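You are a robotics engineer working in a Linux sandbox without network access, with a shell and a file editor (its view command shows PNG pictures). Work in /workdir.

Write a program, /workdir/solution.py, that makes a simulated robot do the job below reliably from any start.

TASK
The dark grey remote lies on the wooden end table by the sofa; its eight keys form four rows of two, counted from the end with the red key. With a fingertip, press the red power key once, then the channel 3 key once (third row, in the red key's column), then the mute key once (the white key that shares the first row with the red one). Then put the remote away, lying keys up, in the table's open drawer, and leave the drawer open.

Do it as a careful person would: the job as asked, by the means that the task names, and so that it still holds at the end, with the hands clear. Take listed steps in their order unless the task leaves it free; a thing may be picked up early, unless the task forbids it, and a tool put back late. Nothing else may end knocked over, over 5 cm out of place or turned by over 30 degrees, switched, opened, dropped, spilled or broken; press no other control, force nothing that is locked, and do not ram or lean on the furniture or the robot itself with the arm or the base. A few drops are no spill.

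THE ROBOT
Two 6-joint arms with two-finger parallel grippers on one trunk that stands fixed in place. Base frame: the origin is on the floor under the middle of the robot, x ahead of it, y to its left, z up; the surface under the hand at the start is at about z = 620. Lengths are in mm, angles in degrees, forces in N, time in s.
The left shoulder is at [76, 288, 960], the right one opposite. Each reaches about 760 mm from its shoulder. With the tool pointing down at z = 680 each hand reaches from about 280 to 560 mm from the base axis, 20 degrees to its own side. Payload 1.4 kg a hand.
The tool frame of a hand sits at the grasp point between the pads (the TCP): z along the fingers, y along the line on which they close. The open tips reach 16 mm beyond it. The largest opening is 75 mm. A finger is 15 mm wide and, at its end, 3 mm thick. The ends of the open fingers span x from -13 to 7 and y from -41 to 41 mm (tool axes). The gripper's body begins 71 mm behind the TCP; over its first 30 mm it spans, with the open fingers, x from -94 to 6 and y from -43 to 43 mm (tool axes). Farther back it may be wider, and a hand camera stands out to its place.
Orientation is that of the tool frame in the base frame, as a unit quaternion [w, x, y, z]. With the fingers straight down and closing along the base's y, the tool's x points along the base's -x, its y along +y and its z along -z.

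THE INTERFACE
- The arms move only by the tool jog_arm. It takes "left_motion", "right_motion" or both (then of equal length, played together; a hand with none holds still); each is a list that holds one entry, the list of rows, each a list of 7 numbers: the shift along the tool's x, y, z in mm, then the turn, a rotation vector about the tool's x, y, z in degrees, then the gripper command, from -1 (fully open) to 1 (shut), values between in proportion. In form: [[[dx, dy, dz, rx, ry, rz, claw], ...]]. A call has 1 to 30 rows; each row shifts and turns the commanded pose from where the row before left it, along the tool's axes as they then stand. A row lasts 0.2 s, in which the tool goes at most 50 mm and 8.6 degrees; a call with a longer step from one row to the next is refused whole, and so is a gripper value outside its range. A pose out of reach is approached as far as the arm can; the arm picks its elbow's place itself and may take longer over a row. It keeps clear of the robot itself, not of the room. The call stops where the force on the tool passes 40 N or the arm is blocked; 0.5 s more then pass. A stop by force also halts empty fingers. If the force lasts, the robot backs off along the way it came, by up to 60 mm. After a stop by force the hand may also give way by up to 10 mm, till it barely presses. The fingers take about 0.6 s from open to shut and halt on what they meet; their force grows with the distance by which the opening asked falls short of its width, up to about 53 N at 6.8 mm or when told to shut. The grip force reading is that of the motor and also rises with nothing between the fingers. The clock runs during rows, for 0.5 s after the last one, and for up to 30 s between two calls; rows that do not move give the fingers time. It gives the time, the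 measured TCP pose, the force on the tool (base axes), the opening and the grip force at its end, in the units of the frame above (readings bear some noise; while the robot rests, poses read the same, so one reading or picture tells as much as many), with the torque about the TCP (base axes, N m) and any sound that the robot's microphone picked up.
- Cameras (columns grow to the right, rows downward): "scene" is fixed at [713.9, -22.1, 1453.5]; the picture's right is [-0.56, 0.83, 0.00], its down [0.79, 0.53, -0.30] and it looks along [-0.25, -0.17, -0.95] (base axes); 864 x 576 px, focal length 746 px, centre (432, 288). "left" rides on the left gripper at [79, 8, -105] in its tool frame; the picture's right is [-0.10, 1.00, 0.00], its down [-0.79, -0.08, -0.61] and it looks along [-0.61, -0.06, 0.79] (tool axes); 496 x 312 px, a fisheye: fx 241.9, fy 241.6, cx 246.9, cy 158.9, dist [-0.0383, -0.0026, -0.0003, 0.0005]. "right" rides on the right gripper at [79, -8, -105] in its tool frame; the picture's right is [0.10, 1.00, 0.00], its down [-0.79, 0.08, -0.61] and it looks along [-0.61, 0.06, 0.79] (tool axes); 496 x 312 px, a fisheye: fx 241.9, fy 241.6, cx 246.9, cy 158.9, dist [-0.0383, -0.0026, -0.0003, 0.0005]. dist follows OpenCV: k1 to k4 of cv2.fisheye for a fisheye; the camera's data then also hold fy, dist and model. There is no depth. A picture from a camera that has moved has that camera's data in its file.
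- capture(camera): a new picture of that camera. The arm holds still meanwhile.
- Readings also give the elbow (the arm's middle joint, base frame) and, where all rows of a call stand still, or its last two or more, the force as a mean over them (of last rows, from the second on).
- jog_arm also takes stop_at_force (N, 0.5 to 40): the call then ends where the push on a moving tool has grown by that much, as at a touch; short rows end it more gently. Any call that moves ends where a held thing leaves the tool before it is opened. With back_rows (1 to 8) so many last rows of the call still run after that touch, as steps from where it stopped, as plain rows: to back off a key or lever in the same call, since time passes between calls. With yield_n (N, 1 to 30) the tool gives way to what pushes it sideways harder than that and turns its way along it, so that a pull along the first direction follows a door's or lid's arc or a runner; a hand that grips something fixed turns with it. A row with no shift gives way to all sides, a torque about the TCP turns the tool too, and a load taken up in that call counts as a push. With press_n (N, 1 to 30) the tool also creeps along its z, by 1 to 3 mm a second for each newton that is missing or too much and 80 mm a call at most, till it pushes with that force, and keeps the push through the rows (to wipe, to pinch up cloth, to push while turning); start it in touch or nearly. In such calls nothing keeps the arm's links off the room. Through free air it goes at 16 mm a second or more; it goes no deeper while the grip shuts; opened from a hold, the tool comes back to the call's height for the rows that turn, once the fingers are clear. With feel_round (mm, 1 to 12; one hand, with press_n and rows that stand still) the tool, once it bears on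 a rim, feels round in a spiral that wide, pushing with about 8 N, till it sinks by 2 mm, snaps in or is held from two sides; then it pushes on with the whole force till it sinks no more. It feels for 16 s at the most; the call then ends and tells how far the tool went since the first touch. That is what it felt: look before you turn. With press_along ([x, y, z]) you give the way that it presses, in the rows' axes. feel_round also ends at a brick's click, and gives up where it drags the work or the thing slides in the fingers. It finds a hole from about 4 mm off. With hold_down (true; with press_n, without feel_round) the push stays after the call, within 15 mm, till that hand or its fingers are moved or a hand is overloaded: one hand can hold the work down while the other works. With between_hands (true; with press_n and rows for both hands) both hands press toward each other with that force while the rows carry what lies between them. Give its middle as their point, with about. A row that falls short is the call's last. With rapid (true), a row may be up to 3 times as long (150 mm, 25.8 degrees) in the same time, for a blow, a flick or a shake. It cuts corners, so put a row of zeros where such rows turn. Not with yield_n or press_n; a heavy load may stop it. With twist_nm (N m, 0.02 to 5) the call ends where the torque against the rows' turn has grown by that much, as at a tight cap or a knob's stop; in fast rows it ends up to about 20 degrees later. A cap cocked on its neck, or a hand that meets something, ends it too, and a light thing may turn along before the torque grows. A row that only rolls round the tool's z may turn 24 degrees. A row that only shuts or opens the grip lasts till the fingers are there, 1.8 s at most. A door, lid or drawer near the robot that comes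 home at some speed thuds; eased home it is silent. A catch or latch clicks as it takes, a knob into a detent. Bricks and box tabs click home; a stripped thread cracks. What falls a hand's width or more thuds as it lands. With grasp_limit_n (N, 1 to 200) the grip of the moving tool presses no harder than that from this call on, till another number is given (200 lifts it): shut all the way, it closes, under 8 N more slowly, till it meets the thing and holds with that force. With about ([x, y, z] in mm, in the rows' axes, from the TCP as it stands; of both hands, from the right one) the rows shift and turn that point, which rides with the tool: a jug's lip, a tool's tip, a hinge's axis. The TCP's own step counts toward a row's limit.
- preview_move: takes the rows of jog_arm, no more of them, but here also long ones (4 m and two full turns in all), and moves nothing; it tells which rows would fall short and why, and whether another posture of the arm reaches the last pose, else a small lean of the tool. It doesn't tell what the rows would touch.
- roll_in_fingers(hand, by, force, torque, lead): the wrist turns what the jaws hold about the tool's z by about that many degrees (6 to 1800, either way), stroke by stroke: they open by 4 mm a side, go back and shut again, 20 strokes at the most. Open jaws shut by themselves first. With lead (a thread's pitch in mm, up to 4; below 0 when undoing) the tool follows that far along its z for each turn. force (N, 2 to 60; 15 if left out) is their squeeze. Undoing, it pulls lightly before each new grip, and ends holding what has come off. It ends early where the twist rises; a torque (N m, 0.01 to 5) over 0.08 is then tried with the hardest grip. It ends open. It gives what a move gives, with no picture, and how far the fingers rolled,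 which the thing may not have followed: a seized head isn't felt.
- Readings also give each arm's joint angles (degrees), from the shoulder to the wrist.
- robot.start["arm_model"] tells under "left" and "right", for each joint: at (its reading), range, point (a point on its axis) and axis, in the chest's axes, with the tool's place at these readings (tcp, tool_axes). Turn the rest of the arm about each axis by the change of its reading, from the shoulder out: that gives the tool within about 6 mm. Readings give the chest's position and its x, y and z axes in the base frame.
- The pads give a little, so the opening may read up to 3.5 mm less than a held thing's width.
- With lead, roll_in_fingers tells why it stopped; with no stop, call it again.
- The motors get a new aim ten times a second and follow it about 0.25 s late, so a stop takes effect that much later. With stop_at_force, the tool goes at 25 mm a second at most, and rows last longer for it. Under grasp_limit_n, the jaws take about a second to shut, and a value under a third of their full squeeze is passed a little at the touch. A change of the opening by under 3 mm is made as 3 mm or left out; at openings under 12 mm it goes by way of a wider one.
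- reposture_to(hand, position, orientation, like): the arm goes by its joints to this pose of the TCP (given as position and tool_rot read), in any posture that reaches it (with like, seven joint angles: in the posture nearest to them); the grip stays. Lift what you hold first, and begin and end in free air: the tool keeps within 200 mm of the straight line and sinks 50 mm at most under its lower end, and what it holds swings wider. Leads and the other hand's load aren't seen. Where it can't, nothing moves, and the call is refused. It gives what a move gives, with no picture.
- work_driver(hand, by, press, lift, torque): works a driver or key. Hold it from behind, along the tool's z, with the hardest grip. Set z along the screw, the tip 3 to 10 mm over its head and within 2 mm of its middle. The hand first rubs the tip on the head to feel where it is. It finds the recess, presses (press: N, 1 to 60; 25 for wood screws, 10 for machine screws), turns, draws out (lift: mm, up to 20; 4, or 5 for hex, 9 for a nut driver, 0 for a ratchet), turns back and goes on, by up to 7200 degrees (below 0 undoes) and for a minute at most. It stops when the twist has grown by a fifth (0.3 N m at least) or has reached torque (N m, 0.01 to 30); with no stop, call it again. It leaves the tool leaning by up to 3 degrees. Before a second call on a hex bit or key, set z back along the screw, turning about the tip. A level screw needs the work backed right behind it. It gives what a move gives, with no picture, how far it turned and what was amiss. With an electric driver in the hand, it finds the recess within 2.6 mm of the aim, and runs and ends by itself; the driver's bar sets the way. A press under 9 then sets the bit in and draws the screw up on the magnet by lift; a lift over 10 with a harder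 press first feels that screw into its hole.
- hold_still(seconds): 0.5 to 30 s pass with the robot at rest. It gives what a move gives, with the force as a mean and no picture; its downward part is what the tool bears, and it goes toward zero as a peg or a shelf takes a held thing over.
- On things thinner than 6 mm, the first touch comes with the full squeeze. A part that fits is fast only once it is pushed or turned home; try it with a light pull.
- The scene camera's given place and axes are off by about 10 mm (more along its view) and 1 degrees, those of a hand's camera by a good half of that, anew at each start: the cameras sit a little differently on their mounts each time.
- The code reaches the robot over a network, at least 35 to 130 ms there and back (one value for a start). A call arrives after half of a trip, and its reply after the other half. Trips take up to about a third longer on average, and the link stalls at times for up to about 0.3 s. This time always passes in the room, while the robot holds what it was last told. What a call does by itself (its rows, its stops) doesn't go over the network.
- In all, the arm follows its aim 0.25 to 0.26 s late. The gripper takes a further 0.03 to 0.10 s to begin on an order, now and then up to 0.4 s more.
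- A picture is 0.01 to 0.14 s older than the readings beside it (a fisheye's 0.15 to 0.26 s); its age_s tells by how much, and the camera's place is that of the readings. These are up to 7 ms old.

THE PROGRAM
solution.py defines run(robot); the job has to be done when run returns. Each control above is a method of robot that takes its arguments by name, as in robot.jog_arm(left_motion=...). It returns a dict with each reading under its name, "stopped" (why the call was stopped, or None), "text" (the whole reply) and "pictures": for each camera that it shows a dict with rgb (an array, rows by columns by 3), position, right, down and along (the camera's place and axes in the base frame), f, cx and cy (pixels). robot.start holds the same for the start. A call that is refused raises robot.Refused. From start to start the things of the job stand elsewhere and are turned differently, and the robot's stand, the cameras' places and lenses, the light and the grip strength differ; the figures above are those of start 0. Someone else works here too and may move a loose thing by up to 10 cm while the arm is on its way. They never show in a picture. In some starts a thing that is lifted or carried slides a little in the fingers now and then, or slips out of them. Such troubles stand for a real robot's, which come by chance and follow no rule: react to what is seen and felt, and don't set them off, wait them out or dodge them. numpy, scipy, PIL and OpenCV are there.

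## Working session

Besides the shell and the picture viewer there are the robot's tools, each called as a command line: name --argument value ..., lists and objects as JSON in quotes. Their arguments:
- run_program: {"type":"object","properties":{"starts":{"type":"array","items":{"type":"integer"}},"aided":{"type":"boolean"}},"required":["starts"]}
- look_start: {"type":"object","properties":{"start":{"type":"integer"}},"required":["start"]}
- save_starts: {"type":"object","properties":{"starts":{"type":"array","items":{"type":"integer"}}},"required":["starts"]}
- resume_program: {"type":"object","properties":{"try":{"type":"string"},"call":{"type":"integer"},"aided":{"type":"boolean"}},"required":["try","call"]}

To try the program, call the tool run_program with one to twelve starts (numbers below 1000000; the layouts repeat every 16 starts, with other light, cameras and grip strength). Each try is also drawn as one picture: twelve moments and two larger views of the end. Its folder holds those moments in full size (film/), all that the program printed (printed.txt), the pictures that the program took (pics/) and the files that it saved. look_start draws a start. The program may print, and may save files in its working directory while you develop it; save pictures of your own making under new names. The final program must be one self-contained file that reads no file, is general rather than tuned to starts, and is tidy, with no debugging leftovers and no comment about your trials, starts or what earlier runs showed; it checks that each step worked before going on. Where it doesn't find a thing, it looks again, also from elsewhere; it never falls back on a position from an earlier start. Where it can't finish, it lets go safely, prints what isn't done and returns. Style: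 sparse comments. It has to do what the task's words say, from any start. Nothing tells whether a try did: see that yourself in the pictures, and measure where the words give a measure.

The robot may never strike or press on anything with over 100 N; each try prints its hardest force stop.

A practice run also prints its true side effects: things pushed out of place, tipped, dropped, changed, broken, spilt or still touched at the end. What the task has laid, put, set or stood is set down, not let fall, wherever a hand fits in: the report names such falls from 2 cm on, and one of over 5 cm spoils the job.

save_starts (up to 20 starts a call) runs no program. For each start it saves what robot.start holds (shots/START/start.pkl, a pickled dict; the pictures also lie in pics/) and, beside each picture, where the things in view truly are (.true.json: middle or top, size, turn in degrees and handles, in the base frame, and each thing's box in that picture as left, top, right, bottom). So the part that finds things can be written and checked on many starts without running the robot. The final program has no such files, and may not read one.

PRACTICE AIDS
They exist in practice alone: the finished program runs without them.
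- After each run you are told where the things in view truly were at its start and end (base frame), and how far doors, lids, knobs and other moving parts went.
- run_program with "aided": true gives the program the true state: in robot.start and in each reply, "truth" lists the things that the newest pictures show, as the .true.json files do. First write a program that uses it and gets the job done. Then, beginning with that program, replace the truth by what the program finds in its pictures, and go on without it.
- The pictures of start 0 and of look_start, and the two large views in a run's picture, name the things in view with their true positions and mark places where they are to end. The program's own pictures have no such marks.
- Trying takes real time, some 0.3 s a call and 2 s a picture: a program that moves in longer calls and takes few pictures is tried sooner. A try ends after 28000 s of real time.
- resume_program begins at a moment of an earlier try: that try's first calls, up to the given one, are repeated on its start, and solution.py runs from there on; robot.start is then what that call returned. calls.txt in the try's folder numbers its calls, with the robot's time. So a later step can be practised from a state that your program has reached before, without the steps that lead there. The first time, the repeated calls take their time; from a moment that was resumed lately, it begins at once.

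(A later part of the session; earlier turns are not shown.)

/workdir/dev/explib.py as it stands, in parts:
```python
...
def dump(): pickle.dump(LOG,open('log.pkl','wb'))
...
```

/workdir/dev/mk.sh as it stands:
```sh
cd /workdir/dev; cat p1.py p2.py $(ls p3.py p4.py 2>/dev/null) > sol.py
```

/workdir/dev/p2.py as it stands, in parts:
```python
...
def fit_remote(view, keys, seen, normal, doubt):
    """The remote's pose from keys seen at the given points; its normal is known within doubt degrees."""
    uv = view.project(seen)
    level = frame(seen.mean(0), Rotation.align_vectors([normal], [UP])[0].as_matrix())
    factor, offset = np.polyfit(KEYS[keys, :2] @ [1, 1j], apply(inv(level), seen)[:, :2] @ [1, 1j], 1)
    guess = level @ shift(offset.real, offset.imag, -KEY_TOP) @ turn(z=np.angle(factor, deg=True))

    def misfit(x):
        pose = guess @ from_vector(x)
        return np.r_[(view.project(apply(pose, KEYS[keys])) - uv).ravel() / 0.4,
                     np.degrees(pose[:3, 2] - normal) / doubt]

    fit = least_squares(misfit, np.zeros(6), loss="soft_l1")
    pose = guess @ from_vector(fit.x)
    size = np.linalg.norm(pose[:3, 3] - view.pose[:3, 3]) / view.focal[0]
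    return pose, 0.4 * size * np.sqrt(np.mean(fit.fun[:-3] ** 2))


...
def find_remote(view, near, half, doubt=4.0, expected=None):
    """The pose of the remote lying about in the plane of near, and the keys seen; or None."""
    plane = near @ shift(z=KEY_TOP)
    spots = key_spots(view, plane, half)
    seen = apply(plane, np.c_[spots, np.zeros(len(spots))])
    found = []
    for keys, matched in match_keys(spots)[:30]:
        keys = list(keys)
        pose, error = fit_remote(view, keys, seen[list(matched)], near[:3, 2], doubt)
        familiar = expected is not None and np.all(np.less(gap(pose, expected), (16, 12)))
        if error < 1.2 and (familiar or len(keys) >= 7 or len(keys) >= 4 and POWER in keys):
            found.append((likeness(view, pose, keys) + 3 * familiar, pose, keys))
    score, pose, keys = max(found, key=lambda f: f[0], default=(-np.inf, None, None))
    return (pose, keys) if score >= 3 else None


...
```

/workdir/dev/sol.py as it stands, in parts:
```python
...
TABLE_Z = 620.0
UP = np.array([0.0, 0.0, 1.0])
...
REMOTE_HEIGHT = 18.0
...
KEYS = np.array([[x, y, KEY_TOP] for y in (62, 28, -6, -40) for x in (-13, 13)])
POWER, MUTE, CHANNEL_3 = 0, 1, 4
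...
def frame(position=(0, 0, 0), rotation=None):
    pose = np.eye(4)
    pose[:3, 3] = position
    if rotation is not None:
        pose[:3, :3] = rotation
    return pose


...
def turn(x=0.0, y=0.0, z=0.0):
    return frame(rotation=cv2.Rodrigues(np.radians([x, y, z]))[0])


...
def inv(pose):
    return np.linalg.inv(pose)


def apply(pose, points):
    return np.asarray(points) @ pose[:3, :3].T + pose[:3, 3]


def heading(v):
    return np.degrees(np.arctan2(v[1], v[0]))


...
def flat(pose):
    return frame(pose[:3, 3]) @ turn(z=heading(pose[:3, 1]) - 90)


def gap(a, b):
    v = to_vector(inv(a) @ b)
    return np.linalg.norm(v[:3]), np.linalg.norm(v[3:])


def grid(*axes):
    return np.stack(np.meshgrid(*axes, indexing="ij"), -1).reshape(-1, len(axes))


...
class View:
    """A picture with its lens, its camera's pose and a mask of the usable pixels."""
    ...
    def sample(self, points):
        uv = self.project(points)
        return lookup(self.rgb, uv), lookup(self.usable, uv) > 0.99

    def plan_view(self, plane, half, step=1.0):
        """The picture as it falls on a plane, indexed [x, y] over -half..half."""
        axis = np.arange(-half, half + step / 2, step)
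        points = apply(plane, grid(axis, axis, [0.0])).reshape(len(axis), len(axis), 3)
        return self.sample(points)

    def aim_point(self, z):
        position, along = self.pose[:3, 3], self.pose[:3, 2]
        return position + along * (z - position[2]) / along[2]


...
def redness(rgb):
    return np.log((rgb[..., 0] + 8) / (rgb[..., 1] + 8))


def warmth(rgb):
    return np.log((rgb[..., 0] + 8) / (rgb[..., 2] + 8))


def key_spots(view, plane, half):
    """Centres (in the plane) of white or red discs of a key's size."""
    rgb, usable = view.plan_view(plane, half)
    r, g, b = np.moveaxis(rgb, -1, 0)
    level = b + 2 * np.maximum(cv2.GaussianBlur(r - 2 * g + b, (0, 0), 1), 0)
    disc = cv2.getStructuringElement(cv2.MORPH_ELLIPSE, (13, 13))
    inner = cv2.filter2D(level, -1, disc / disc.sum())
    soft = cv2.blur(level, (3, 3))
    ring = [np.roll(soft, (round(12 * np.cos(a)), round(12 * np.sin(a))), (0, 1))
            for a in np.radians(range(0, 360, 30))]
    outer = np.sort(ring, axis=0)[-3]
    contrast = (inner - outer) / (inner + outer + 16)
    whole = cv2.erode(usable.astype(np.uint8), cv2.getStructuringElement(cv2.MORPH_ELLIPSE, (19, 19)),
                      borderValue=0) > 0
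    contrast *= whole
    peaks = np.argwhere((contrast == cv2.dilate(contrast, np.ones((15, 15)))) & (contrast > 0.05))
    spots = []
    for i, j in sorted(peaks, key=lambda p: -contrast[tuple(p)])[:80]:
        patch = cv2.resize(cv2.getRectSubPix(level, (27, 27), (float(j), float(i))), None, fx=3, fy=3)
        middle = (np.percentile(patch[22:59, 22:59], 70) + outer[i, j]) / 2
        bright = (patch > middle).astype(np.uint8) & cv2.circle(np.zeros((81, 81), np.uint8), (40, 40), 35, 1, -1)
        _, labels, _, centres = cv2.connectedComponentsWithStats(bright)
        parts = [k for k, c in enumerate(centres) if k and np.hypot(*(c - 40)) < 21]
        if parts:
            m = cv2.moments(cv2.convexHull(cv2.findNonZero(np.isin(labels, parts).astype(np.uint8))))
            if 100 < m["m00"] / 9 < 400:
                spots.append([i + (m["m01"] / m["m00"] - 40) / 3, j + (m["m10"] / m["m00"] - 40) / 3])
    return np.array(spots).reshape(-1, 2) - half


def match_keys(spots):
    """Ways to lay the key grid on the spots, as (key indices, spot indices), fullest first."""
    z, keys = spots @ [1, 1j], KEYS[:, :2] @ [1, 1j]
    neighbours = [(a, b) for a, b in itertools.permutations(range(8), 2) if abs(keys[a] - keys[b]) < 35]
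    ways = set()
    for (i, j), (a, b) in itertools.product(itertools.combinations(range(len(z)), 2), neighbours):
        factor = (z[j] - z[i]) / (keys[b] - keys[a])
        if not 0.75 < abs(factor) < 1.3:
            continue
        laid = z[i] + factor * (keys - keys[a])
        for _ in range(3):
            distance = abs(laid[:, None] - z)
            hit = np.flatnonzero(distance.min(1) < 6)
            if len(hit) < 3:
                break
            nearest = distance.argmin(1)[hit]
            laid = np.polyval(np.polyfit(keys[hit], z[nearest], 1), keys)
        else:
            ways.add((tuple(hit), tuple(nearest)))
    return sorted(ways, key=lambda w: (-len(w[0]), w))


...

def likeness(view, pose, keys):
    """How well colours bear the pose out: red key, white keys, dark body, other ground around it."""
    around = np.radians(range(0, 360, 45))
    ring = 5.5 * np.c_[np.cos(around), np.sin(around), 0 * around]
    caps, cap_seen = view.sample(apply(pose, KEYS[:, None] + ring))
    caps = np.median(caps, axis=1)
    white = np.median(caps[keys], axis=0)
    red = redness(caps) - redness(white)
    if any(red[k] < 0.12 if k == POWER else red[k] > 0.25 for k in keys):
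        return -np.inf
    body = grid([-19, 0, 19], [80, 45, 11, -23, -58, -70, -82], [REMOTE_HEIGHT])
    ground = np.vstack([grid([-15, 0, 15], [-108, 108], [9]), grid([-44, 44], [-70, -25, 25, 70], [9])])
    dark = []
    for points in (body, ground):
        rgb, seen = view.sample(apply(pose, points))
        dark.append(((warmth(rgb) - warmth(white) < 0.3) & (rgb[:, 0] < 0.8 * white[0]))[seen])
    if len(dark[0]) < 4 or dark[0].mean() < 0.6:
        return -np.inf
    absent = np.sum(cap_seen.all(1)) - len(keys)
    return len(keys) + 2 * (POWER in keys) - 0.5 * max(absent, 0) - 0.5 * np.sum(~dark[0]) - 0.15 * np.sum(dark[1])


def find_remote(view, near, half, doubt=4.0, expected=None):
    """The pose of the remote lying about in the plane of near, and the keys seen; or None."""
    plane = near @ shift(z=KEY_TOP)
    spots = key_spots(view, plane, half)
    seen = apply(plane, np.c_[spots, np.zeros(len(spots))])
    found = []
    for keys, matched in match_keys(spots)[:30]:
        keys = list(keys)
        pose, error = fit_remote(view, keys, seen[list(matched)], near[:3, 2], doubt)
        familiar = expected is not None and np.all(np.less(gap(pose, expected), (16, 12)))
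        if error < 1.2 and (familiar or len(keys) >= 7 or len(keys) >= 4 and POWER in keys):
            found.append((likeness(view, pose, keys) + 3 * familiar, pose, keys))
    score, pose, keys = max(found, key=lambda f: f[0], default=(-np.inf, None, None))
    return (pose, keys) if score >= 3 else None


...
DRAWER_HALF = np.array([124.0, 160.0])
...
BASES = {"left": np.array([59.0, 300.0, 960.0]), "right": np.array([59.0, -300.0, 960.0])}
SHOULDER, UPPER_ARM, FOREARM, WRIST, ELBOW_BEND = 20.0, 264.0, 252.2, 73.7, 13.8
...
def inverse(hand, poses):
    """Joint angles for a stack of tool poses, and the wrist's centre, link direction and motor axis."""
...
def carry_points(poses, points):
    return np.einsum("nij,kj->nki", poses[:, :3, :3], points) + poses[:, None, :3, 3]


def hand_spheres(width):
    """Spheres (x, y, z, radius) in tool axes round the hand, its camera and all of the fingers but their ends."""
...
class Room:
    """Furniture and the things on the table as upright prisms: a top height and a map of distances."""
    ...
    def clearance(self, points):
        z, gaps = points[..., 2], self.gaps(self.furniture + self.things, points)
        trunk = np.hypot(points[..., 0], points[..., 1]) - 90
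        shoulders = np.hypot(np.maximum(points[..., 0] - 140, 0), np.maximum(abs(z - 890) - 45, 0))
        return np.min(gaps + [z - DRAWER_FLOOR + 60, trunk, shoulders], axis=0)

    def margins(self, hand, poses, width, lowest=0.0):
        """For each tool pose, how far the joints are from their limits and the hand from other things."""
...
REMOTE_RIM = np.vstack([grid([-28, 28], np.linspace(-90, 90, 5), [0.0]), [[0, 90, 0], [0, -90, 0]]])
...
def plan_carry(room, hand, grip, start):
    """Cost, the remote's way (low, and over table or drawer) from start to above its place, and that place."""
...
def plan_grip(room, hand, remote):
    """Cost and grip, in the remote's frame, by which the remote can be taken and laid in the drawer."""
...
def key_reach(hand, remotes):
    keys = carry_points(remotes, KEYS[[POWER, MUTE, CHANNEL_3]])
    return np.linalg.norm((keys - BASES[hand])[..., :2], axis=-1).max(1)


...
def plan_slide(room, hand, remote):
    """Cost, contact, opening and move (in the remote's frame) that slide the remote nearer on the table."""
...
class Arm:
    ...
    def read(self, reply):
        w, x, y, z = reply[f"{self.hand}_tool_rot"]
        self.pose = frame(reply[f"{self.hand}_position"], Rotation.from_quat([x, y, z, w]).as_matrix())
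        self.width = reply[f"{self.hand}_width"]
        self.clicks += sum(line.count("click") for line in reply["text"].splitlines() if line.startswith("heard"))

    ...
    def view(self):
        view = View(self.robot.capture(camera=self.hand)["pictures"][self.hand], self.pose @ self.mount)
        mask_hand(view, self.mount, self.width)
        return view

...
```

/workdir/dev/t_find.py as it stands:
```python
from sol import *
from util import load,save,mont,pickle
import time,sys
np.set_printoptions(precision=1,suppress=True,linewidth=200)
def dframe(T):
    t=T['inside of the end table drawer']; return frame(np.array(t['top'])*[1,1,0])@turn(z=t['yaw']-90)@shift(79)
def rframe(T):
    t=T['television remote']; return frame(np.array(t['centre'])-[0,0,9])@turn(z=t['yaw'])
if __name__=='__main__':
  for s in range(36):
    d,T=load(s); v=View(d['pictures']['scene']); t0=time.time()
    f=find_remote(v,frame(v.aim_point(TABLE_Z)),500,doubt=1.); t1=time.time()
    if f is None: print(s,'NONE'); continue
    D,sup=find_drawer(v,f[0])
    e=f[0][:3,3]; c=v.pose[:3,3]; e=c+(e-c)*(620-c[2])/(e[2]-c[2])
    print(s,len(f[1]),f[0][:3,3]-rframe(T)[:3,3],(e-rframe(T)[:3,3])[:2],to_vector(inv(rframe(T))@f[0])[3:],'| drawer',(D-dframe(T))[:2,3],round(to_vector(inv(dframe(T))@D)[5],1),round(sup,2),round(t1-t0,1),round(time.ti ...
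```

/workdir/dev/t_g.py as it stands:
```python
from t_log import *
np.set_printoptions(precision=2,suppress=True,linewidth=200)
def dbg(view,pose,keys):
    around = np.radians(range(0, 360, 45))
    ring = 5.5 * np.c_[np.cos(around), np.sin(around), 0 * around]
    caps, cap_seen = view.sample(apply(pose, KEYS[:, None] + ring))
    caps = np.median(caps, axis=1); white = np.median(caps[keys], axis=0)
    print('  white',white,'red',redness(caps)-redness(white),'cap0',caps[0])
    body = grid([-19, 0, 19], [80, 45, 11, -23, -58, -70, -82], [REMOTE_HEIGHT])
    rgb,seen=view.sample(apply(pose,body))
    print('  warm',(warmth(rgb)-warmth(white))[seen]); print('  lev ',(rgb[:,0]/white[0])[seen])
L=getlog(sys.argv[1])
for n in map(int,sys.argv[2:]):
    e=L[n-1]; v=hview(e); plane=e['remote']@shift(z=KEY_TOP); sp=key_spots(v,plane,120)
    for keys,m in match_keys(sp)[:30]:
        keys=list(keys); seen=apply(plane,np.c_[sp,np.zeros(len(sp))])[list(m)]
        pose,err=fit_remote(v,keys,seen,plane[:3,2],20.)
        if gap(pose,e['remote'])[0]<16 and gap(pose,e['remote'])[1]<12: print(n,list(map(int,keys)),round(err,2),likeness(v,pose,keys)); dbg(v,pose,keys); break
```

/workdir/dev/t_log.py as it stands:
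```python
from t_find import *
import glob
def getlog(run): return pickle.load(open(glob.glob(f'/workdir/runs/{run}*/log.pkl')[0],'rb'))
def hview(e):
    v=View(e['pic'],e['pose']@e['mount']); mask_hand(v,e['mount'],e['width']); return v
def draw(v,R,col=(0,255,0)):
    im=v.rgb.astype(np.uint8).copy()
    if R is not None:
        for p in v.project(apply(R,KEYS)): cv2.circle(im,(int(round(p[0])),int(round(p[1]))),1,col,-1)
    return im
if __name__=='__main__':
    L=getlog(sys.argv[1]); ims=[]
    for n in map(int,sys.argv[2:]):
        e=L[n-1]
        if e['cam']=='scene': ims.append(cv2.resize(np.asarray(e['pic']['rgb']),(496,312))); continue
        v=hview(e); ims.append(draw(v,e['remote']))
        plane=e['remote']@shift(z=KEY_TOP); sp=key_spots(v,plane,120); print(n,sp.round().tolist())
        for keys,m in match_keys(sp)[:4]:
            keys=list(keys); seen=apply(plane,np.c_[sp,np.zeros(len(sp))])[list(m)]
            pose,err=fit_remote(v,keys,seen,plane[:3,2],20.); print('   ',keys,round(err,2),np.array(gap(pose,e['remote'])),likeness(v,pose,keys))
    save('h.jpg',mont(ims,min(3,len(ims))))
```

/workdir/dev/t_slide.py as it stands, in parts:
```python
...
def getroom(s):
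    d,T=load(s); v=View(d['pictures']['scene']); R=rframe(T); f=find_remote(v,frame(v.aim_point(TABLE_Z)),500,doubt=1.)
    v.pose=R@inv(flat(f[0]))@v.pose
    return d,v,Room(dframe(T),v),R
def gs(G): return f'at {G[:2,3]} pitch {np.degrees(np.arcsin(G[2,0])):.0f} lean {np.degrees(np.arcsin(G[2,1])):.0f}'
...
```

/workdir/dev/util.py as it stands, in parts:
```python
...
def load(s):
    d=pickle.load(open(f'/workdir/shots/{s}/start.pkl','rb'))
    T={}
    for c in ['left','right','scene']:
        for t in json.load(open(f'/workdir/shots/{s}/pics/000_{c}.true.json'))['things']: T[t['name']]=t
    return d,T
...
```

View /workdir/dev/h1.jpg

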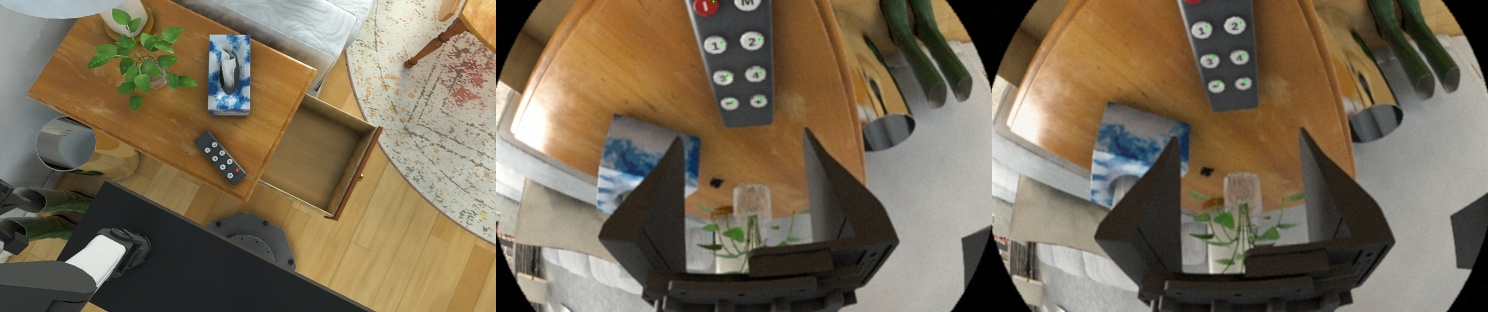

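```bash
cd /workdir/dev; cp sol.py sol_b.py; python3 - <<'E'
s=open('p2.py').read()
a=s.index('def key_spots'); b=s.index('def match_keys')
s=s[:a]+'''def key_spots(view, plane, half):
    """Centres (in the plane) of white or red discs of a key's size that are wholly in view."""
    rgb, usable = view.plan_view(plane, half)
    r, g, b = np.moveaxis(rgb, -1, 0)
    level = b + 2 * np.maximum(cv2.GaussianBlur(r - 2 * g + b, (0, 0), 1), 0)
    disc = cv2.getStructuringElement(cv2.MORPH_ELLIPSE, (13, 13))
    inner = cv2.filter2D(level, -1, disc / disc.sum())
    soft = cv2.blur(level, (3, 3))
    ring = [np.roll(soft, (round(12 * np.cos(a)), round(12 * np.sin(a))), (0, 1))
            for a in np.radians(range(0, 360, 30))]
    outer = np.sort(ring, axis=0)[-3]
    room = cv2.distanceTransform(np.pad(usable[1:-1, 1:-1], 1).astype(np.uint8), cv2.DIST_L2, 5)
    contrast = (inner - outer) / (inner + outer + 16) * (room > 9)
    peaks = np.argwhere((contrast == cv2.dilate(contrast, np.ones((15, 15)))) & (contrast > 0.05))
    window = cv2.circle(np.zeros((81, 81), np.uint8), (40, 40), 35, 1, -1)
    spots = []
    for i, j in sorted(peaks, key=lambda p: -contrast[tuple(p)])[:80]:
        patch = cv2.resize(cv2.getRectSubPix(level, (27, 27), (float(j), float(i))), None, fx=3, fy=3)
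        middle = (np.percentile(patch[22:59, 22:59], 70) + outer[i, j]) / 2
        _, labels, _, centres = cv2.connectedComponentsWithStats((patch > middle) * window)
        parts = [k for k, c in enumerate(centres) if k and np.hypot(*(c - 40)) < 21]
        if not parts:
            continue
        m = cv2.moments(cv2.convexHull(cv2.findNonZero(np.isin(labels, parts).astype(np.uint8))))
        if 100 < m["m00"] / 9 < 400:
            spot = [i + (m["m01"] / m["m00"] - 40) / 3, j + (m["m10"] / m["m00"] - 40) / 3]
            if room[round(spot[0]), round(spot[1])] > ROOM:
                spots.append(spot)
    return np.array(spots).reshape(-1, 2) - half

ROOM=8
'''+s[b:]
a=s.index('def likeness'); b=s.index('def find_remote')
s=s[:a]+'''def likeness(view, pose, keys):
    """How well colours bear the pose out: red key, white keys, dark body, other ground around it."""
    around = np.radians(range(0, 360, 45))
    ring = np.c_[np.cos(around), np.sin(around), 0 * around]
    caps, cap_seen = view.sample(apply(pose, KEYS[:, None] + 5.5 * ring))
    caps = np.median(caps, axis=1)
    white = np.median(caps[keys], axis=0)

    def shades(points):
        rgb, seen = view.sample(apply(pose, points))
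        grey, bright = warmth(rgb[seen]) - warmth(white) < 0.3, rgb[seen][:, 0] > 0.8 * white[0]
        return np.sum(grey & ~bright), np.sum(grey & bright), np.sum(~grey)

    red = redness(caps) - redness(white)
    red_seen = POWER in keys and red[POWER] > 0.12
    dazzled = shades(KEYS[POWER] + 12 * ring - 4 * UP)[1] >= 5
    if POWER in keys and not (red_seen or dazzled) or any(red[k] > 0.25 for k in keys if k != POWER):
        return -np.inf
    dark, glare, wood = shades(grid([-19, 0, 19], [80, 45, 11, -23, -58, -70, -82], [REMOTE_HEIGHT]))
    if dark < max(4, glare / 2, wood):
        return -np.inf
    ground = np.vstack([grid([-15, 0, 15], [-108, 108], [9]), grid([-44, 44], [-70, -25, 25, 70], [9])])
    absent = max(np.sum(cap_seen.all(1)) - len(keys), 0)
    return len(keys) + 2 * red_seen - 0.5 * (absent + wood) - 0.15 * (glare + shades(ground)[0])


'''+s[b:]
open('p2.py','w').write(s)
E
sh mk.sh; cat > t_all.py <<'E'
from t_log import *
import sol_b, sol
from multiprocessing import Pool
cv2.setNumThreads(1)
def look(m,v,R,doubt):
    return m.find_remote(v,R,120,doubt,R) or m.find_remote(v,flat(R),260)
def one(d):
    out=[]
    try: L=pickle.load(open(d+'/log.pkl','rb'))
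    except Exception: return out
    for n,e in enumerate(L,1):
        if e['cam']=='scene':
            v=View(e['pic']); r=[m.find_remote(v,frame(v.aim_point(TABLE_Z)),500,doubt=1.) for m in (sol_b,sol)]
        elif e['remote'] is None: continue
        else:
            v=hview(e); r=[look(m,v,e['remote'],20. if 50<e['width']<60 else 3.) for m in (sol_b,sol)]
        t=e['truth'].get('television remote')
        out.append((d[14:],n,e['cam'],e['width'],r,None if t is None else frame(np.array(t['centre'])-[0,0,9])@turn(z=t['yaw'])))
    return out
if __name__=='__main__':
    R=sum(Pool(8).map(one,[d for p in sys.argv[1:] for d in sorted(glob.glob(f'/workdir/runs/{p}*'))]),[])
    print(len(R),[sum(x[4][i] is None for x in R) for i in (0,1)],[np.mean([len(x[4][i][1]) for x in R if x[4][i]]).round(2) for i in (0,1)])
    for d,n,c,w,(a,b),T in R:
        if (a is None)!=(b is None) or a and gap(a[0],b[0])[0]>2.5 or b is None:
            print(d,n,c,w,*[(len(f[1]),None if T is None else np.array(gap(f[0],T)).round()) if f else None for f in (a,b)],np.array(gap(a[0],b[0])) if a and b else '')
E
nproc; time python3 t_all.py 007 008 009 01
```

```text
2
885 [19, 4] [np.float64(7.62), np.float64(7.28)]
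007_start0 24 right 75.0 (5, array([6., 2.])) (4, array([6., 2.])) [3.7 2.2]
007_start0 27 right 75.0 None (8, array([5., 3.])) 
007_start0 34 right 74.9 None (8, array([5., 2.])) 
007_start0 38 right 75.0 (7, array([4., 2.])) (6, array([4., 2.])) [2.7 1.3]
007_start0 41 right 75.0 None (8, array([6., 3.])) 
007_start0 45 right 75.0 (8, array([6., 3.])) (6, array([4., 3.])) [2.7 0.7]
007_start0 46 right 75.0 None (8, array([4., 3.])) 
007_start0 51 right 75.0 None (7, array([4., 3.])) 
007_start0 55 right 75.0 (8, array([6., 3.])) (6, array([4., 3.])) [2.8 0.9]
007_start0 56 right 75.0 None (8, array([4., 3.])) 
007_start1 25 left 55.8 None (8, array([8., 2.])) 
007_start1 26 left 55.8 None (8, array([9., 4.])) 
007_start1 27 left 55.8 None (8, array([9., 3.])) 
007_start2 7 left 0.0 (7, array([8., 3.])) (5, array([8., 4.])) [2.8 1.1]
007_start2 39 left 55.4 (8, array([16.,  1.])) (7, array([13.,  1.])) [3.1 0.5]
007_start4 14 left 0.0 (7, array([3., 3.])) (5, array([2., 4.])) [3.5 1.1]
008_start27 12 left 0.0 (7, array([4., 3.])) (5, array([2., 3.])) [3.  0.8]
009_start2 9 left 0.0 (6, array([5., 4.])) (5, array([7., 3.])) [4.3 1.5]
009_start2 20 left 0.0 (3, array([8., 2.])) None 
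010_start16 14 right 0.0 (6, array([6., 4.])) (5, array([4., 3.])) [5.  1.6]
010_start16 15 right 0.0 (6, array([5., 4.])) (5, array([2., 2.])) [6.6 2. ]
010_start18 19 left 0.0 (7, array([5., 3.])) (5, array([6., 2.])) [2.5 0.7]
011_start41 11 left 0.0 (6, array([6., 3.])) (5, array([6., 3.])) [2.8 0.7]
011_start41 20 left 55.5 (8, array([3., 1.])) None 
011_start46 5 left 0.0 (8, array([1., 2.])) (7, array([3., 2.])) [2.7 1.6]
011_start46 6 left 0.0 (8, array([1., 2.])) (7, array([2., 2.])) [2.5 2.1]
011_start46 14 left 74.9 None None 
011_start47 18 left 74.5 None (6, array([3., 3.])) 
011_start47 19 left 55.4 None (4, array([6., 2.])) 
011_start47 20 left 55.4 None (4, array([7., 2.])) 
011_start47 21 left 55.4 (7, array([9., 3.])) (6, array([6., 3.])) [4.6 0.8]
011_start47 23 left 55.4 (8, array([7., 2.])) (7, array([6., 2.])) [3.2 0.7]
012_start25 11 left 0.0 (6, array([6., 3.])) (5, array([5., 2.])) [3.1 1.4]
012_start25 13 left 0.0 (6, array([6., 4.])) (5, array([5., 3.])) [3.  1.4]
012_start31 16 left 75.0 None (6, array([5., 3.])) 
012_start31 19 left 55.5 None (8, array([10.,  3.])) 
012_start31 20 left 55.5 None (8, array([8., 4.])) 
012_start31 21 left 55.5 None (8, array([10.,  4.])) 
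012_start31 22 left 55.5 None (8, array([8., 3.])) 
012_start31 23 left 75.0 None None 
012_start5 6 left 0.0 (7, array([13.,  4.])) (5, array([15.,  4.])) [3.3 1.2]
012_start5 7 left 0.0 (6, array([13.,  4.])) (5, array([15.,  3.])) [2.8 0.6]
real	4m34.087s
user	8m52.116s
sys	0m8.679s
```

```bash
cd /workdir/dev; python3 t_log.py 011_start41 20 11; cp h.jpg h1.jpg; python3 t_g.py 011_start41 20; python3 t_log.py 011_start46 14 | head -4;  python3 t_log.py 009_start2 20 9 | cut -c1-200; cp h.jpg h2.jpg; python3 t_log.py 010_start16 14 15 | grep -v "^ " ; python3 -c "
import cv2,numpy as np
cv2.imwrite('h.jpg',np.vstack([cv2.imread(f) for f in ('h1.jpg','h2.jpg','h.jpg')]))"
```

```text
20 [[-13.0, 62.0], [-13.0, 28.0], [-46.0, 80.0], [16.0, 29.0], [13.0, -5.0], [-13.0, -41.0], [-55.0, 77.0], [13.0, -41.0], [67.0, 69.0], [81.0, 56.0], [19.0, 41.0], [80.0, -56.0], [-38.0, 20.0], [69.0, 19.0], [107.0, -87.0]]
    [np.int64(0), np.int64(1), np.int64(2), np.int64(4), np.int64(5), np.int64(7)] 1.05 [ 22.3 179.9] -inf
    [np.int64(0), np.int64(2), np.int64(3), np.int64(5), np.int64(6), np.int64(7)] 1.22 [0.6 1.3] 5.4
    [np.int64(0), np.int64(1), np.int64(3), np.int64(4), np.int64(5)] 0.75 [26.3  3.7] -inf
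    [np.int64(2), np.int64(3), np.int64(4), np.int64(6), np.int64(7)] 0.65 [  5.5 177.8] 1.6
11 [[12.0, -39.0], [-14.0, -39.0], [12.0, -6.0], [12.0, 28.0], [-14.0, -5.0], [108.0, -54.0], [-15.0, 82.0]]
    [np.int64(0), np.int64(1), np.int64(2), np.int64(3), np.int64(4)] 0.05 [ 22.4 179.6] -inf
    [np.int64(1), np.int64(2), np.int64(3), np.int64(4), np.int64(5)] 0.06 [33.6  0.6] 1.1
    [np.int64(2), np.int64(3), np.int64(4), np.int64(5), np.int64(6)] 0.06 [ 11.6 179.6] 2.05
    [np.int64(3), np.int64(4), np.int64(5), np.int64(6), np.int64(7)] 0.05 [1.  0.6] 5.0
20 [0, 2, 3, 5, 6, 7] 1.22 5.4
  white [118.72 118.07 110.2 ] red [ 0.95 -0.   -0.02 -0.    0.    0.01  0.02  0.02] cap0 [101.05  34.06  29.46]
  warm [-0.1  -0.04  0.06  0.02  0.    0.08 -0.13 -0.03  0.   -0.    0.02  0.49 -0.08 -0.04  0.05  0.04  0.01  0.54]
  lev  [0.32 0.27 0.39 0.82 0.52 1.16 0.31 0.29 0.34 0.49 0.52 0.73 0.39 0.28 0.49 0.79 0.55 0.83]
14 [[8.0, 27.0], [9.0, -8.0], [11.0, -43.0], [-16.0, -43.0], [-17.0, -9.0], [-18.0, 26.0], [-23.0, 56.0], [44.0, -46.0], [74.0, 34.0], [102.0, 35.0], [-103.0, 68.0], [-59.0, 53.0]]
    [np.int64(0), np.int64(1), np.int64(2), np.int64(3), np.int64(4), np.int64(5), np.int64(7)] 1.37 [ 20.5 177.4] -inf
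    [np.int64(0), np.int64(2), np.int64(3), np.int64(4), np.int64(5), np.int64(6), np.int64(7)] 1.46 [4.4 2.7] 9.0
    [np.int64(0), np.int64(1), np.int64(2), np.int64(3), np.int64(4), np.int64(5)] 0.11 [37.5  2.4] -inf
20 [[-15.0, -3.0], [-14.0, -38.0], [-15.0, 31.0], [-14.0, 66.0], [12.0, -37.0], [12.0, 31.0], [12.0, -3.0], [12.0, 66.0], [43.0, -35.0], [-60.0, -42.0], [30.0, 111.0], [-77.0, -108.0], [39.0, 74.0]]
    [np.int64(0), np.int64(1), np.int64(2), np.int64(3), np.int64(4), np.int64(5), np.int64(6), np.int64(7)] 0.12 [2.9 0.5] 10.0
    [np.int64(0), np.int64(1), np.int64(2), np.int64(3), np.int64(4), np.int64(5), np.int64(6), np.int64(7)] 0.13 [ 24.4 179.8] -inf
    [np.int64(0), np.int64(1), np.int64(2), np.int64(3), np.int64(4), np.int64(5)] 0.07 [31.9  0.1] -inf
    [np.int64(0), np.int64(1), np.int64(2), np.int64(3), np.int64(4), np.int64(5)] 0.13 [ 58.  179.8] -inf
9 [[-14.0, 30.0], [-14.0, 64.0], [-14.0, -39.0], [-14.0, -5.0], [12.0, -39.0], [12.0, -5.0], [12.0, 29.0], [13.0, 64.0], [45.0, -37.0], [40.0, 71.0], [-75.0, -109.0], [-47.0, -40.0]]
    [np.int64(0), np.int64(1), np.int64(2), np.int64(3), np.int64(4), np.int64(5), np.int64(6), np.int64(7)] 0.14 [1.7 0.9] 10.0
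    [np.int64(0), np.int64(1), np.int64(2), np.int64(3), np.int64(4), np.int64(5), np.int64(6), np.int64(7)] 0.14 [ 23.5 179.8] -inf
    [np.int64(0), np.int64(1), np.int64(2), np.int64(3), np.int64(4), np.int64(5)] 0.05 [32.4  1.1] -inf
    [np.int64(0), np.int64(1), np.int64(2), np.int64(3), np.int64(4), np.int64(5)] 0.15 [ 57.  179.9] -inf
14 [[-12.0, 27.0], [-12.0, -7.0], [14.0, -6.0], [-12.0, -41.0], [14.0, -41.0], [-18.0, 84.0], [13.0, 84.0], [2.0, 88.0]]
15 [[-14.0, 29.0], [-14.0, -3.0], [11.0, -4.0], [-14.0, -36.0], [11.0, -37.0], [-18.0, 83.0], [11.0, 83.0], [23.0, -22.0], [-108.0, -62.0], [16.0, -111.0]]
```

View /workdir/dev/h.jpg

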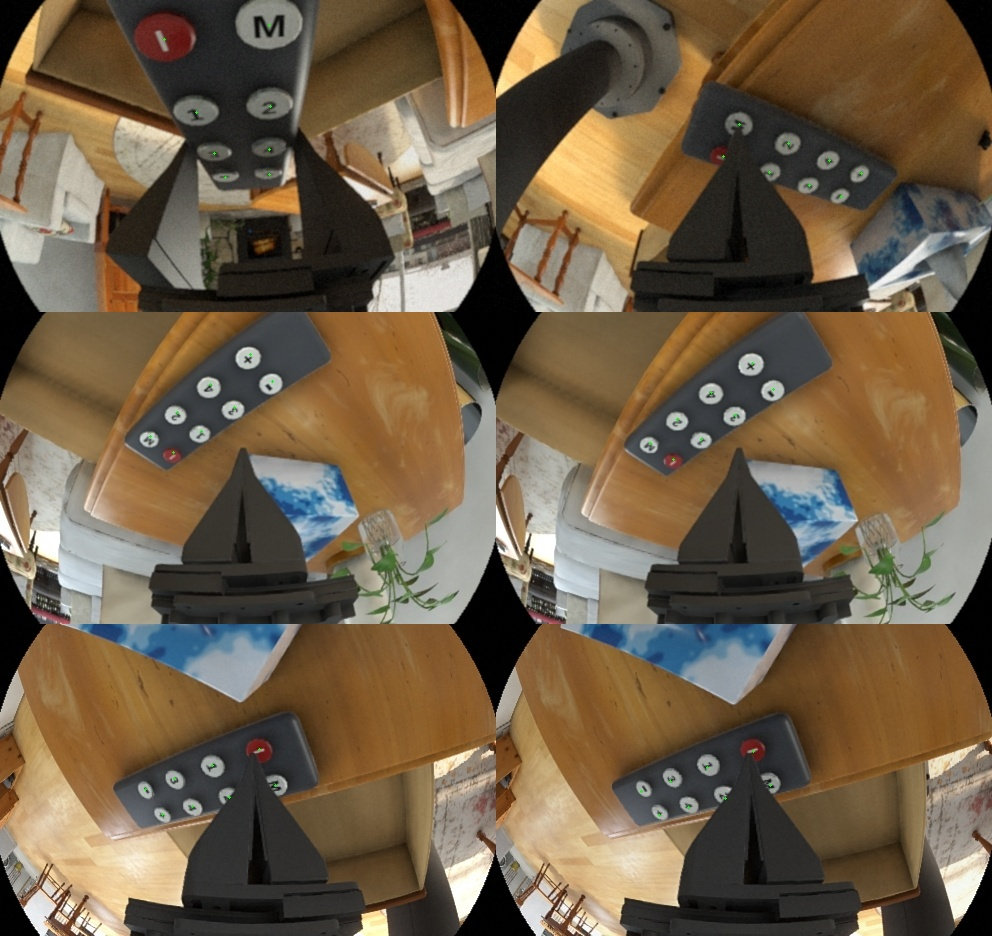

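```bash
cd /workdir/dev; python3 - <<'E'
s=open('p2.py').read()
s=s.replace("> ROOM:","> 7.5:").replace("\nROOM=8\n","\n\n")
s=s.replace('''    """The remote's pose from keys seen at the given points; its normal is known within doubt degrees."""''','''    """The remote's pose and each key's misfit, from where they are seen and a normal known within doubt degrees."""''')
s=s.replace("    return pose, 0.4 * size * np.sqrt(np.mean(fit.fun[:-3] ** 2))","    return pose, 0.4 * size * np.linalg.norm(fit.fun[:-3].reshape(-1, 2), axis=1)")
s=s.replace('''        keys = list(keys)
        pose, error = fit_remote(view, keys, seen[list(matched)], near[:3, 2], doubt)
''','''        keys, points = list(keys), seen[list(matched)]
        pose, misfits = fit_remote(view, keys, points, near[:3, 2], doubt)
        if misfits.max() > 2 and len(keys) > 4:
            del keys[misfits.argmax()]
            pose, misfits = fit_remote(view, keys, np.delete(points, misfits.argmax(), 0), near[:3, 2], doubt)
''').replace("if error < 1.2 and (familiar","if misfits.mean() < 1.4 and (familiar")
open('p2.py','w').write(s)
E
sh mk.sh; sed -n '/^def key_spots/,/^def match_keys/p' p2.py | tail -8; sed -i 's/Pool(8)/Pool(2)/' t_all.py; sed -i "s#/workdir/runs/{run}\*/log.pkl')\[0\]#/workdir/runs/{run}*/log.pkl')[:1] and sorted(glob.glob(f'/workdir/runs/{run}*/log.pkl'),key=len)[0]#" t_log.py; sed -i 's/round(err,2)/err.round(1)/' t_log.py t_g.py; time python3 t_all.py 007 008 009 01
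```

```text
        if 100 < m["m00"] / 9 < 400:
            spot = [i + (m["m01"] / m["m00"] - 40) / 3, j + (m["m10"] / m["m00"] - 40) / 3]
            if room[round(spot[0]), round(spot[1])] > 7.5:
                spots.append(spot)
    return np.array(spots).reshape(-1, 2) - half


def match_keys(spots):
885 [19, 1] [np.float64(7.62), np.float64(7.28)]
007_start0 24 right 75.0 (5, array([6., 2.])) (4, array([6., 2.])) [3.7 2.2]
007_start0 27 right 75.0 None (8, array([5., 3.])) 
007_start0 34 right 74.9 None (8, array([5., 2.])) 
007_start0 38 right 75.0 (7, array([4., 2.])) (6, array([4., 2.])) [2.7 1.3]
007_start0 41 right 75.0 None (8, array([6., 3.])) 
007_start0 46 right 75.0 None (8, array([4., 3.])) 
007_start0 51 right 75.0 None (8, array([4., 3.])) 
007_start0 56 right 75.0 None (8, array([4., 3.])) 
007_start1 25 left 55.8 None (8, array([8., 2.])) 
007_start1 26 left 55.8 None (8, array([9., 4.])) 
007_start1 27 left 55.8 None (8, array([9., 3.])) 
007_start2 7 left 0.0 (7, array([8., 3.])) (5, array([8., 4.])) [2.8 1.1]
007_start2 39 left 55.4 (8, array([16.,  1.])) (7, array([13.,  1.])) [3.1 0.5]
007_start4 14 left 0.0 (7, array([3., 3.])) (5, array([2., 4.])) [3.5 1.1]
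008_start27 12 left 0.0 (7, array([4., 3.])) (5, array([2., 3.])) [3.  0.8]
008_start31 31 left 56.4 (8, array([11.,  3.])) (7, array([9., 3.])) [3.  1.6]
009_start2 9 left 0.0 (6, array([5., 4.])) (5, array([7., 3.])) [4.3 1.5]
010_start16 14 right 0.0 (6, array([6., 4.])) (5, array([4., 3.])) [5.  1.6]
010_start16 15 right 0.0 (6, array([5., 4.])) (5, array([2., 2.])) [6.6 2. ]
010_start18 19 left 0.0 (7, array([5., 3.])) (5, array([6., 2.])) [2.5 0.7]
011_start41 11 left 0.0 (6, array([6., 3.])) (5, array([6., 3.])) [2.8 0.7]
011_start46 5 left 0.0 (8, array([1., 2.])) (7, array([3., 2.])) [2.7 1.6]
011_start46 6 left 0.0 (8, array([1., 2.])) (7, array([2., 2.])) [2.5 2.1]
011_start46 14 left 74.9 None (6, array([6., 2.])) 
011_start47 18 left 74.5 None (6, array([3., 3.])) 
011_start47 19 left 55.4 None (4, array([6., 2.])) 
011_start47 20 left 55.4 None (4, array([7., 2.])) 
011_start47 21 left 55.4 (7, array([9., 3.])) (6, array([6., 3.])) [4.6 0.8]
011_start47 23 left 55.4 (8, array([7., 2.])) (7, array([6., 2.])) [3.2 0.7]
012_start25 11 left 0.0 (6, array([6., 3.])) (5, array([5., 2.])) [3.1 1.4]
012_start25 13 left 0.0 (6, array([6., 4.])) (5, array([5., 3.])) [3.  1.4]
012_start31 16 left 75.0 None (6, array([5., 3.])) 
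012_start31 19 left 55.5 None (8, array([10.,  3.])) 
012_start31 20 left 55.5 None (8, array([8., 4.])) 
012_start31 21 left 55.5 None (8, array([10.,  4.])) 
012_start31 22 left 55.5 None (8, array([8., 3.])) 
012_start31 23 left 75.0 None None 
012_start5 6 left 0.0 (7, array([13.,  4.])) (5, array([15.,  4.])) [3.3 1.2]
012_start5 7 left 0.0 (6, array([13.,  4.])) (5, array([15.,  3.])) [2.8 0.6]
real	4m40.759s
user	8m20.019s
sys	0m6.519s
```

```bash
cd /workdir/dev; cat > t_tight.py <<'E'
from t_slide import *
import os
def rooms():
    if os.path.exists('rooms.pkl'): return pickle.load(open('rooms.pkl','rb'))
    out=[]
    for s in range(16):
        d,v,room,R=getroom(s); out.append((v,room.drawer,R))
    pickle.dump(out,open('rooms.pkl','wb')); return out
def det(room,h,P,w,lowest):
    q,centre,link,axis=inverse(h,P[None]); sp=hand_spheres(w)
    wrist=[centre-45*axis,centre-75*axis,centre-45*(axis+link),centre-WRIST*link]
    pts=np.concatenate([carry_points(P[None],sp[:,:3]),np.stack(wrist,1)],1); g=(room.clearance(pts)-np.r_[sp[:,3],32,34,35,48])[0]; g[[0,5]]+=14
    m,f=room.margins(h,P[None],w,lowest)
    return f'free {f[0]:.0f}(#{g.argmin()}:{g.min():.0f}) jm {m.min():.0f}(j{m.argmin()+1})'
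if __name__=='__main__':
  for s,(v,D,R) in enumerate(rooms()):
    room=Room(D,v)
    for it in range(4):
        if min(key_reach(h,R[None])[0] for h in BASES)<535: break
        P={h:plan_slide(room,h,R) for h in BASES}; h=min(P,key=lambda h:P[h][0]); c,G,w,m=P[h]
        if G is None: print('no slide'); break
        print(s,'   slide',h,round(c,1),w,gs(G),det(room,h,R@G,w,642)); R=R@m
    P={h:plan_grip(room,h,R) for h in BASES}; h=min(P,key=lambda h:P[h][0]); g,G=P[h]
    if G is None: print(s,'NO GRIP'); continue
    cc,way,spot=plan_carry(room,h,G,R); sp=inv(room.drawer)@spot
    print(s,h[0],f'{g:.1f}',gs(G),det(room,h,R@G,75,642),f'| {cc:.1f} spot',sp[:2,3],round(heading(sp[:3,1])),det(room,h,spot@G,70,466),'wall',(DRAWER_HALF-abs(apply(sp,REMOTE_RIM)[:,:2])).min().round(),'way',room.margins(h,way@G,56)[1].min().round(),room.margins(h,way@G,56)[0].min().round())
E
time python3 t_tight.py
```

```text
0    slide right 12.3 75 at [ 2.1 70.6] pitch -21 lean -8 free 9(#10:9) jm 27(j3)
0 r 1.9 at [0.  0.9] pitch -7 lean -0 free 23(#6:23) jm 34(j3) | 0.8 spot [ 0. -0.] 75 free 40(#10:40) jm 23(j2) wall 66.0 way 45.0 36.0
1 l 1.7 at [ 0.  -2.8] pitch -14 lean 0 free 28(#2:28) jm 46(j2) | 0.9 spot [-30.  15.] 90 free 36(#3:36) jm 18(j2) wall 55.0 way 52.0 51.0
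2    slide left 10.3 75 at [  0.  -37.6] pitch -21 lean 0 free 47(#0:47) jm 21(j3)
2 l 0.9 at [ 0. -1.] pitch -0 lean 0 free 44(#0:44) jm 27(j6) | 0.9 spot [0. 0.] -105 free 47(#9:47) jm 18(j2) wall 66.0 way 74.0 27.0
3    slide right 20.8 0 at [41.2  4. ] pitch -0 lean -30 free 39(#0:39) jm 16(j6)
3    slide right 9.7 75 at [-2.1 35.8] pitch -14 lean 8 free 45(#5:45) jm 26(j6)
3 r 4.1 at [ 0.  22.8] pitch -14 lean -0 free 15(#6:15) jm 49(j2) | 1.1 spot [  0. -15.] 60 free 34(#10:34) jm 25(j2) wall 53.0 way 38.0 51.0
4 l 1.2 at [ 0.  -2.9] pitch 7 lean 0 free 44(#0:44) jm 31(j6) | 1.1 spot [15.  0.] 90 free 40(#15:40) jm 24(j2) wall 70.0 way 74.0 24.0
5 l 1.3 at [0.  0.9] pitch -7 lean -0 free 46(#0:46) jm 53(j2) | 1.3 spot [ 0. -0.] -60 free 38(#4:38) jm 26(j2) wall 55.0 way 76.0 45.0
6    slide right 7.9 75 at [  0.  -72.4] pitch -28 lean 0 free 36(#0:47) jm 29(j3)
6 r 4.7 at [ 0. 41.] pitch -0 lean 0 free 20(#6:20) jm 32(j3) | 1.1 spot [15. 15.] -90 free 37(#4:37) jm 14(j2) wall 55.0 way 41.0 35.0
7    slide right 6.7 75 at [  1.  -39.4] pitch -28 lean 4 free 38(#5:46) jm 21(j3)
7 r 1.0 at [ 0.  -0.9] pitch -7 lean 0 free 35(#7:35) jm 50(j2) | 0.8 spot [ 0. -0.] -105 free 40(#10:40) jm 23(j2) wall 66.0 way 57.0 55.0
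8    slide right 2.6 75 at [  0.  -37.6] pitch -21 lean 0 free 47(#0:47) jm 37(j3)
8 r 0.8 at [0. 1.] pitch -0 lean 0 free 44(#0:44) jm 43(j2) | 0.8 spot [ 0. -0.] -90 free 55(#15:55) jm 18(j2) wall 70.0 way 74.0 47.0
9 l 8.5 at [  0.  -13.6] pitch -28 lean -0 free 36(#0:47) jm 22(j3) | 5.5 spot [  0. -30.] -135 free 22(#10:22) jm 10(j2) wall 41.0 way 77.0 19.0
10 l 7.6 at [  0.  -13.6] pitch -28 lean -0 free 36(#0:47) jm 30(j3) | 5.6 spot [  0. -30.] -135 free 22(#10:22) jm 10(j2) wall 41.0 way 77.0 28.0
11 l 1.6 at [0.  0.9] pitch -7 lean -0 free 46(#0:46) jm 53(j2) | 1.5 spot [0. 0.] -60 free 38(#4:38) jm 25(j2) wall 55.0 way 53.0 50.0
12 l 1.4 at [ 0.  -2.8] pitch -14 lean 0 free 33(#15:33) jm 35(j6) | 1.0 spot [15. 15.] 75 free 40(#10:40) jm 27(j2) wall 51.0 way 43.0 35.0
13    slide right 4.4 75 at [  0.  -39.4] pitch -28 lean 0 free 36(#0:47) jm 24(j3)
13 r 0.9 at [0. 1.] pitch -0 lean 0 free 44(#0:44) jm 45(j2) | 0.9 spot [ 0. -0.] -105 free 47(#9:47) jm 18(j2) wall 66.0 way 74.0 50.0
14 l 7.0 at [0.  6.4] pitch -28 lean -0 free 36(#0:47) jm 27(j6) | 5.5 spot [-15.   0.] -120 free 17(#10:17) jm 11(j2) wall 40.0 way 77.0 27.0
15 l 8.9 at [ 0.  -6.4] pitch -28 lean 0 free 36(#0:47) jm 41(j3) | 7.4 spot [  0. -30.] 45 free 7(#10:7) jm 10(j2) wall 41.0 way 77.0 39.0
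real	0m23.966s
user	0m28.046s
sys	0m1.080s
```

```bash
cd /workdir/runs; python3 - <<'E'
import glob,re
for f in sorted(glob.glob('0*/out.txt')):
    seq=[]
    for l in open(f):
        m=re.search(r'look (True|False).*tip \[([^\]]*)\] zax \[([^\]]*)\].* w([\d.]+) true \[[^\]]*?([\d.]+)\] \S+ t(\d+)',l)
        if m and 50<float(m[4])<60 and m[1]=='True':
            t=list(map(float,m[2].split())); z=list(map(float,m[3].split())); seq.append(f'({t[1]:.0f},{t[2]:.0f},{z[1]:.0f}|t{m[6]})')
        elif 'held thing' in l: seq.append('SLIP')
        elif '> reach_down' in l: seq.append('//')
    if seq: print(f[:-8],' '.join(seq))
E
python3 - <<'E'
import pickle
d=pickle.load(open('/workdir/shots/0/start.pkl','rb'))
print([j['range'] for j in d['arm_model']['left']['joints']] if 'joints' in d['arm_model']['left'] else d['arm_model']['left'])
E
```

```text
006_start12 (-2,6,5|t0) (-2,6,5|t3)
007_start1 (-0,7,9|t0) (-1,7,9|t1) (-0,8,10|t3)
007_start2 (-2,6,29|t0) (-2,6,29|t3) SLIP (-2,6,24|t0) (-2,5,24|t2) (8,1,26|t1) (17,-3,27|t4) (14,-2,26|t4) (-1,5,24|t4)
007_start4 (0,4,0|t0) (0,4,0|t1) (0,4,-0|t1) (0,4,-0|t2) (0,4,0|t2) (0,4,-1|t2)
007_start5 (-0,4,-5|t0) (-0,4,-5|t1) SLIP (1,4,-4|t0) (1,4,-4|t1) (1,4,-4|t3) (1,4,-4|t3) (1,4,-4|t2) (1,5,-5|t3)
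008_start25 (1,6,-10|t0) (1,6,-10|t0) (0,6,-10|t0) (1,6,-10|t1) (1,6,-10|t0) (1,6,-10|t0) (2,7,-5|t0) (2,6,-5|t0) SLIP (2,8,-10|t0) (2,8,-10|t1) (3,7,-9|t0) (2,7,-9|t1) (-1,4,-12|t2) (-1,4,-12|t5) (-1,4,-12|t6) (4,8,-8|t5)
008_start26 (4,6,0|t0) (4,6,0|t3) (4,8,1|t4) (4,8,1|t2) (4,8,1|t1) (4,8,1|t1)
008_start27 (-1,4,-5|t0) (-1,4,-5|t1) (-0,4,-4|t3) (-0,4,-4|t2) (-1,4,-5|t4) (-1,5,-6|t2)
008_start30 (2,4,5|t0) (2,4,5|t1) (2,4,5|t1) (2,4,5|t1) (2,4,6|t1) (2,4,5|t2)
008_start31 (1,6,0|t0) (0,6,0|t1) SLIP (-3,5,-1|t0) (-3,4,-0|t1) (-3,5,-0|t2) (-2,3,0|t3) (-5,8,-2|t4) (-5,8,-2|t2)
010_start16 // (69,8,-13|t0) // (4,3,-6|t0) (4,3,-6|t1) (4,2,-6|t2) (4,2,-6|t1) (4,3,-6|t1) (4,2,-7|t1)
010_start18 // (-35,5,27|t0) // (-2,3,0|t0) (-2,3,0|t1) SLIP // (-2,3,-1|t0) (-2,4,-1|t1) (-2,3,-0|t3) (-2,3,-0|t3) (-2,3,-0|t3) (-2,4,-0|t3)
010_start19 // // (-4,5,-0|t0) (-4,5,-0|t1) (-4,8,-1|t4) (-4,10,-1|t3) (-4,10,-1|t2) (-4,10,-0|t3)
010_start22 // (-35,8,27|t0) // (-2,5,7|t0) (-2,5,7|t1) (-2,4,7|t1) (-2,5,7|t2) (-2,4,7|t3) (-2,4,7|t3)
010_start29 // (-38,7,26|t0) // (-1,4,7|t0) (-0,4,7|t1) (-0,4,7|t2) (-0,4,7|t2) (-1,4,7|t3) (-1,4,7|t2)
011_start39 // (-35,8,26|t0) // (-2,6,14|t0) (-2,6,14|t1) (-2,6,14|t1) (-2,5,14|t0) (-2,6,14|t1) (-2,5,14|t1)
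011_start40 // (-36,6,20|t0) // (-20,6,14|t0) (-20,5,14|t1) (-19,5,13|t2) (-19,5,13|t3) (-20,5,13|t2) (-19,5,14|t3)
011_start41 // (-20,5,-27|t0) (-20,4,-27|t1) (-20,5,-27|t2) (-20,5,-27|t1) (-20,5,-27|t2) (-21,4,-27|t1)
011_start42 // (2,5,-27|t0) (2,5,-27|t1) (2,5,-27|t1) (2,5,-27|t1) (2,5,-27|t1) (2,5,-27|t1)
011_start46 // (1,6,-26|t0) (0,6,-27|t1) (-6,12,-27|t2) (-6,12,-27|t3) (-6,12,-27|t3) (1,16,-25|t3)
011_start47 // (-4,6,27|t2) (-2,6,27|t2) (-1,5,27|t2) (-2,6,27|t2)
012_start25 // (-19,6,-26|t0) (-19,5,-26|t1) (-18,6,-26|t3) (-18,6,-26|t2) (-18,6,-26|t2) (-17,6,-26|t1)
012_start31 // (-49,9,12|t0) (-49,9,12|t1)
012_start5 // (2,3,-7|t0) (2,6,-6|t2) (2,8,-4|t2) (2,8,-4|t3) (2,9,-4|t3) (2,9,-5|t3)
{'at': [38.38, 29.7, 0.0, 84.93, 64.95, 90.24, 38.11], 'range': [[-148.0, 173.0], [-88.0, 118.0], [0.0, 0.0], [2.0, 175.0], [-88.0, 88.0], [2.0, 178.0], [-118.0, 118.0]], 'point': [[60.0, 300.0, -40.9], [75.7, 287.6, 0.0], [75.7, 287.6, 0.0], [178.2, 206.4, 229.3], [372.4, 52.6, 181.8], [403.8, 27.7, 108.1], [373.1, 52.2, 72.5]], 'axis': [[0.0, 0.0, -1.0], [0.6209, 0.7839, 0.0], [0.0, 0.0, 0.0], [0.6209, 0.7839, 0.0], [0.6209, 0.7839, 0.0], [0.7839, -0.6208, 0.0074], [-0.0084, 0.0012, 1.0]], 'slides': [False, False, False, False, False, False, False], 'tcp': [330.2, 52.2, -58.9], 'tool_axes': [[-1.0, 0.0046, -0.0085], [0.0046, 1.0, -0.0012], [0.0084, -0.0012, -1.0]]}
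```

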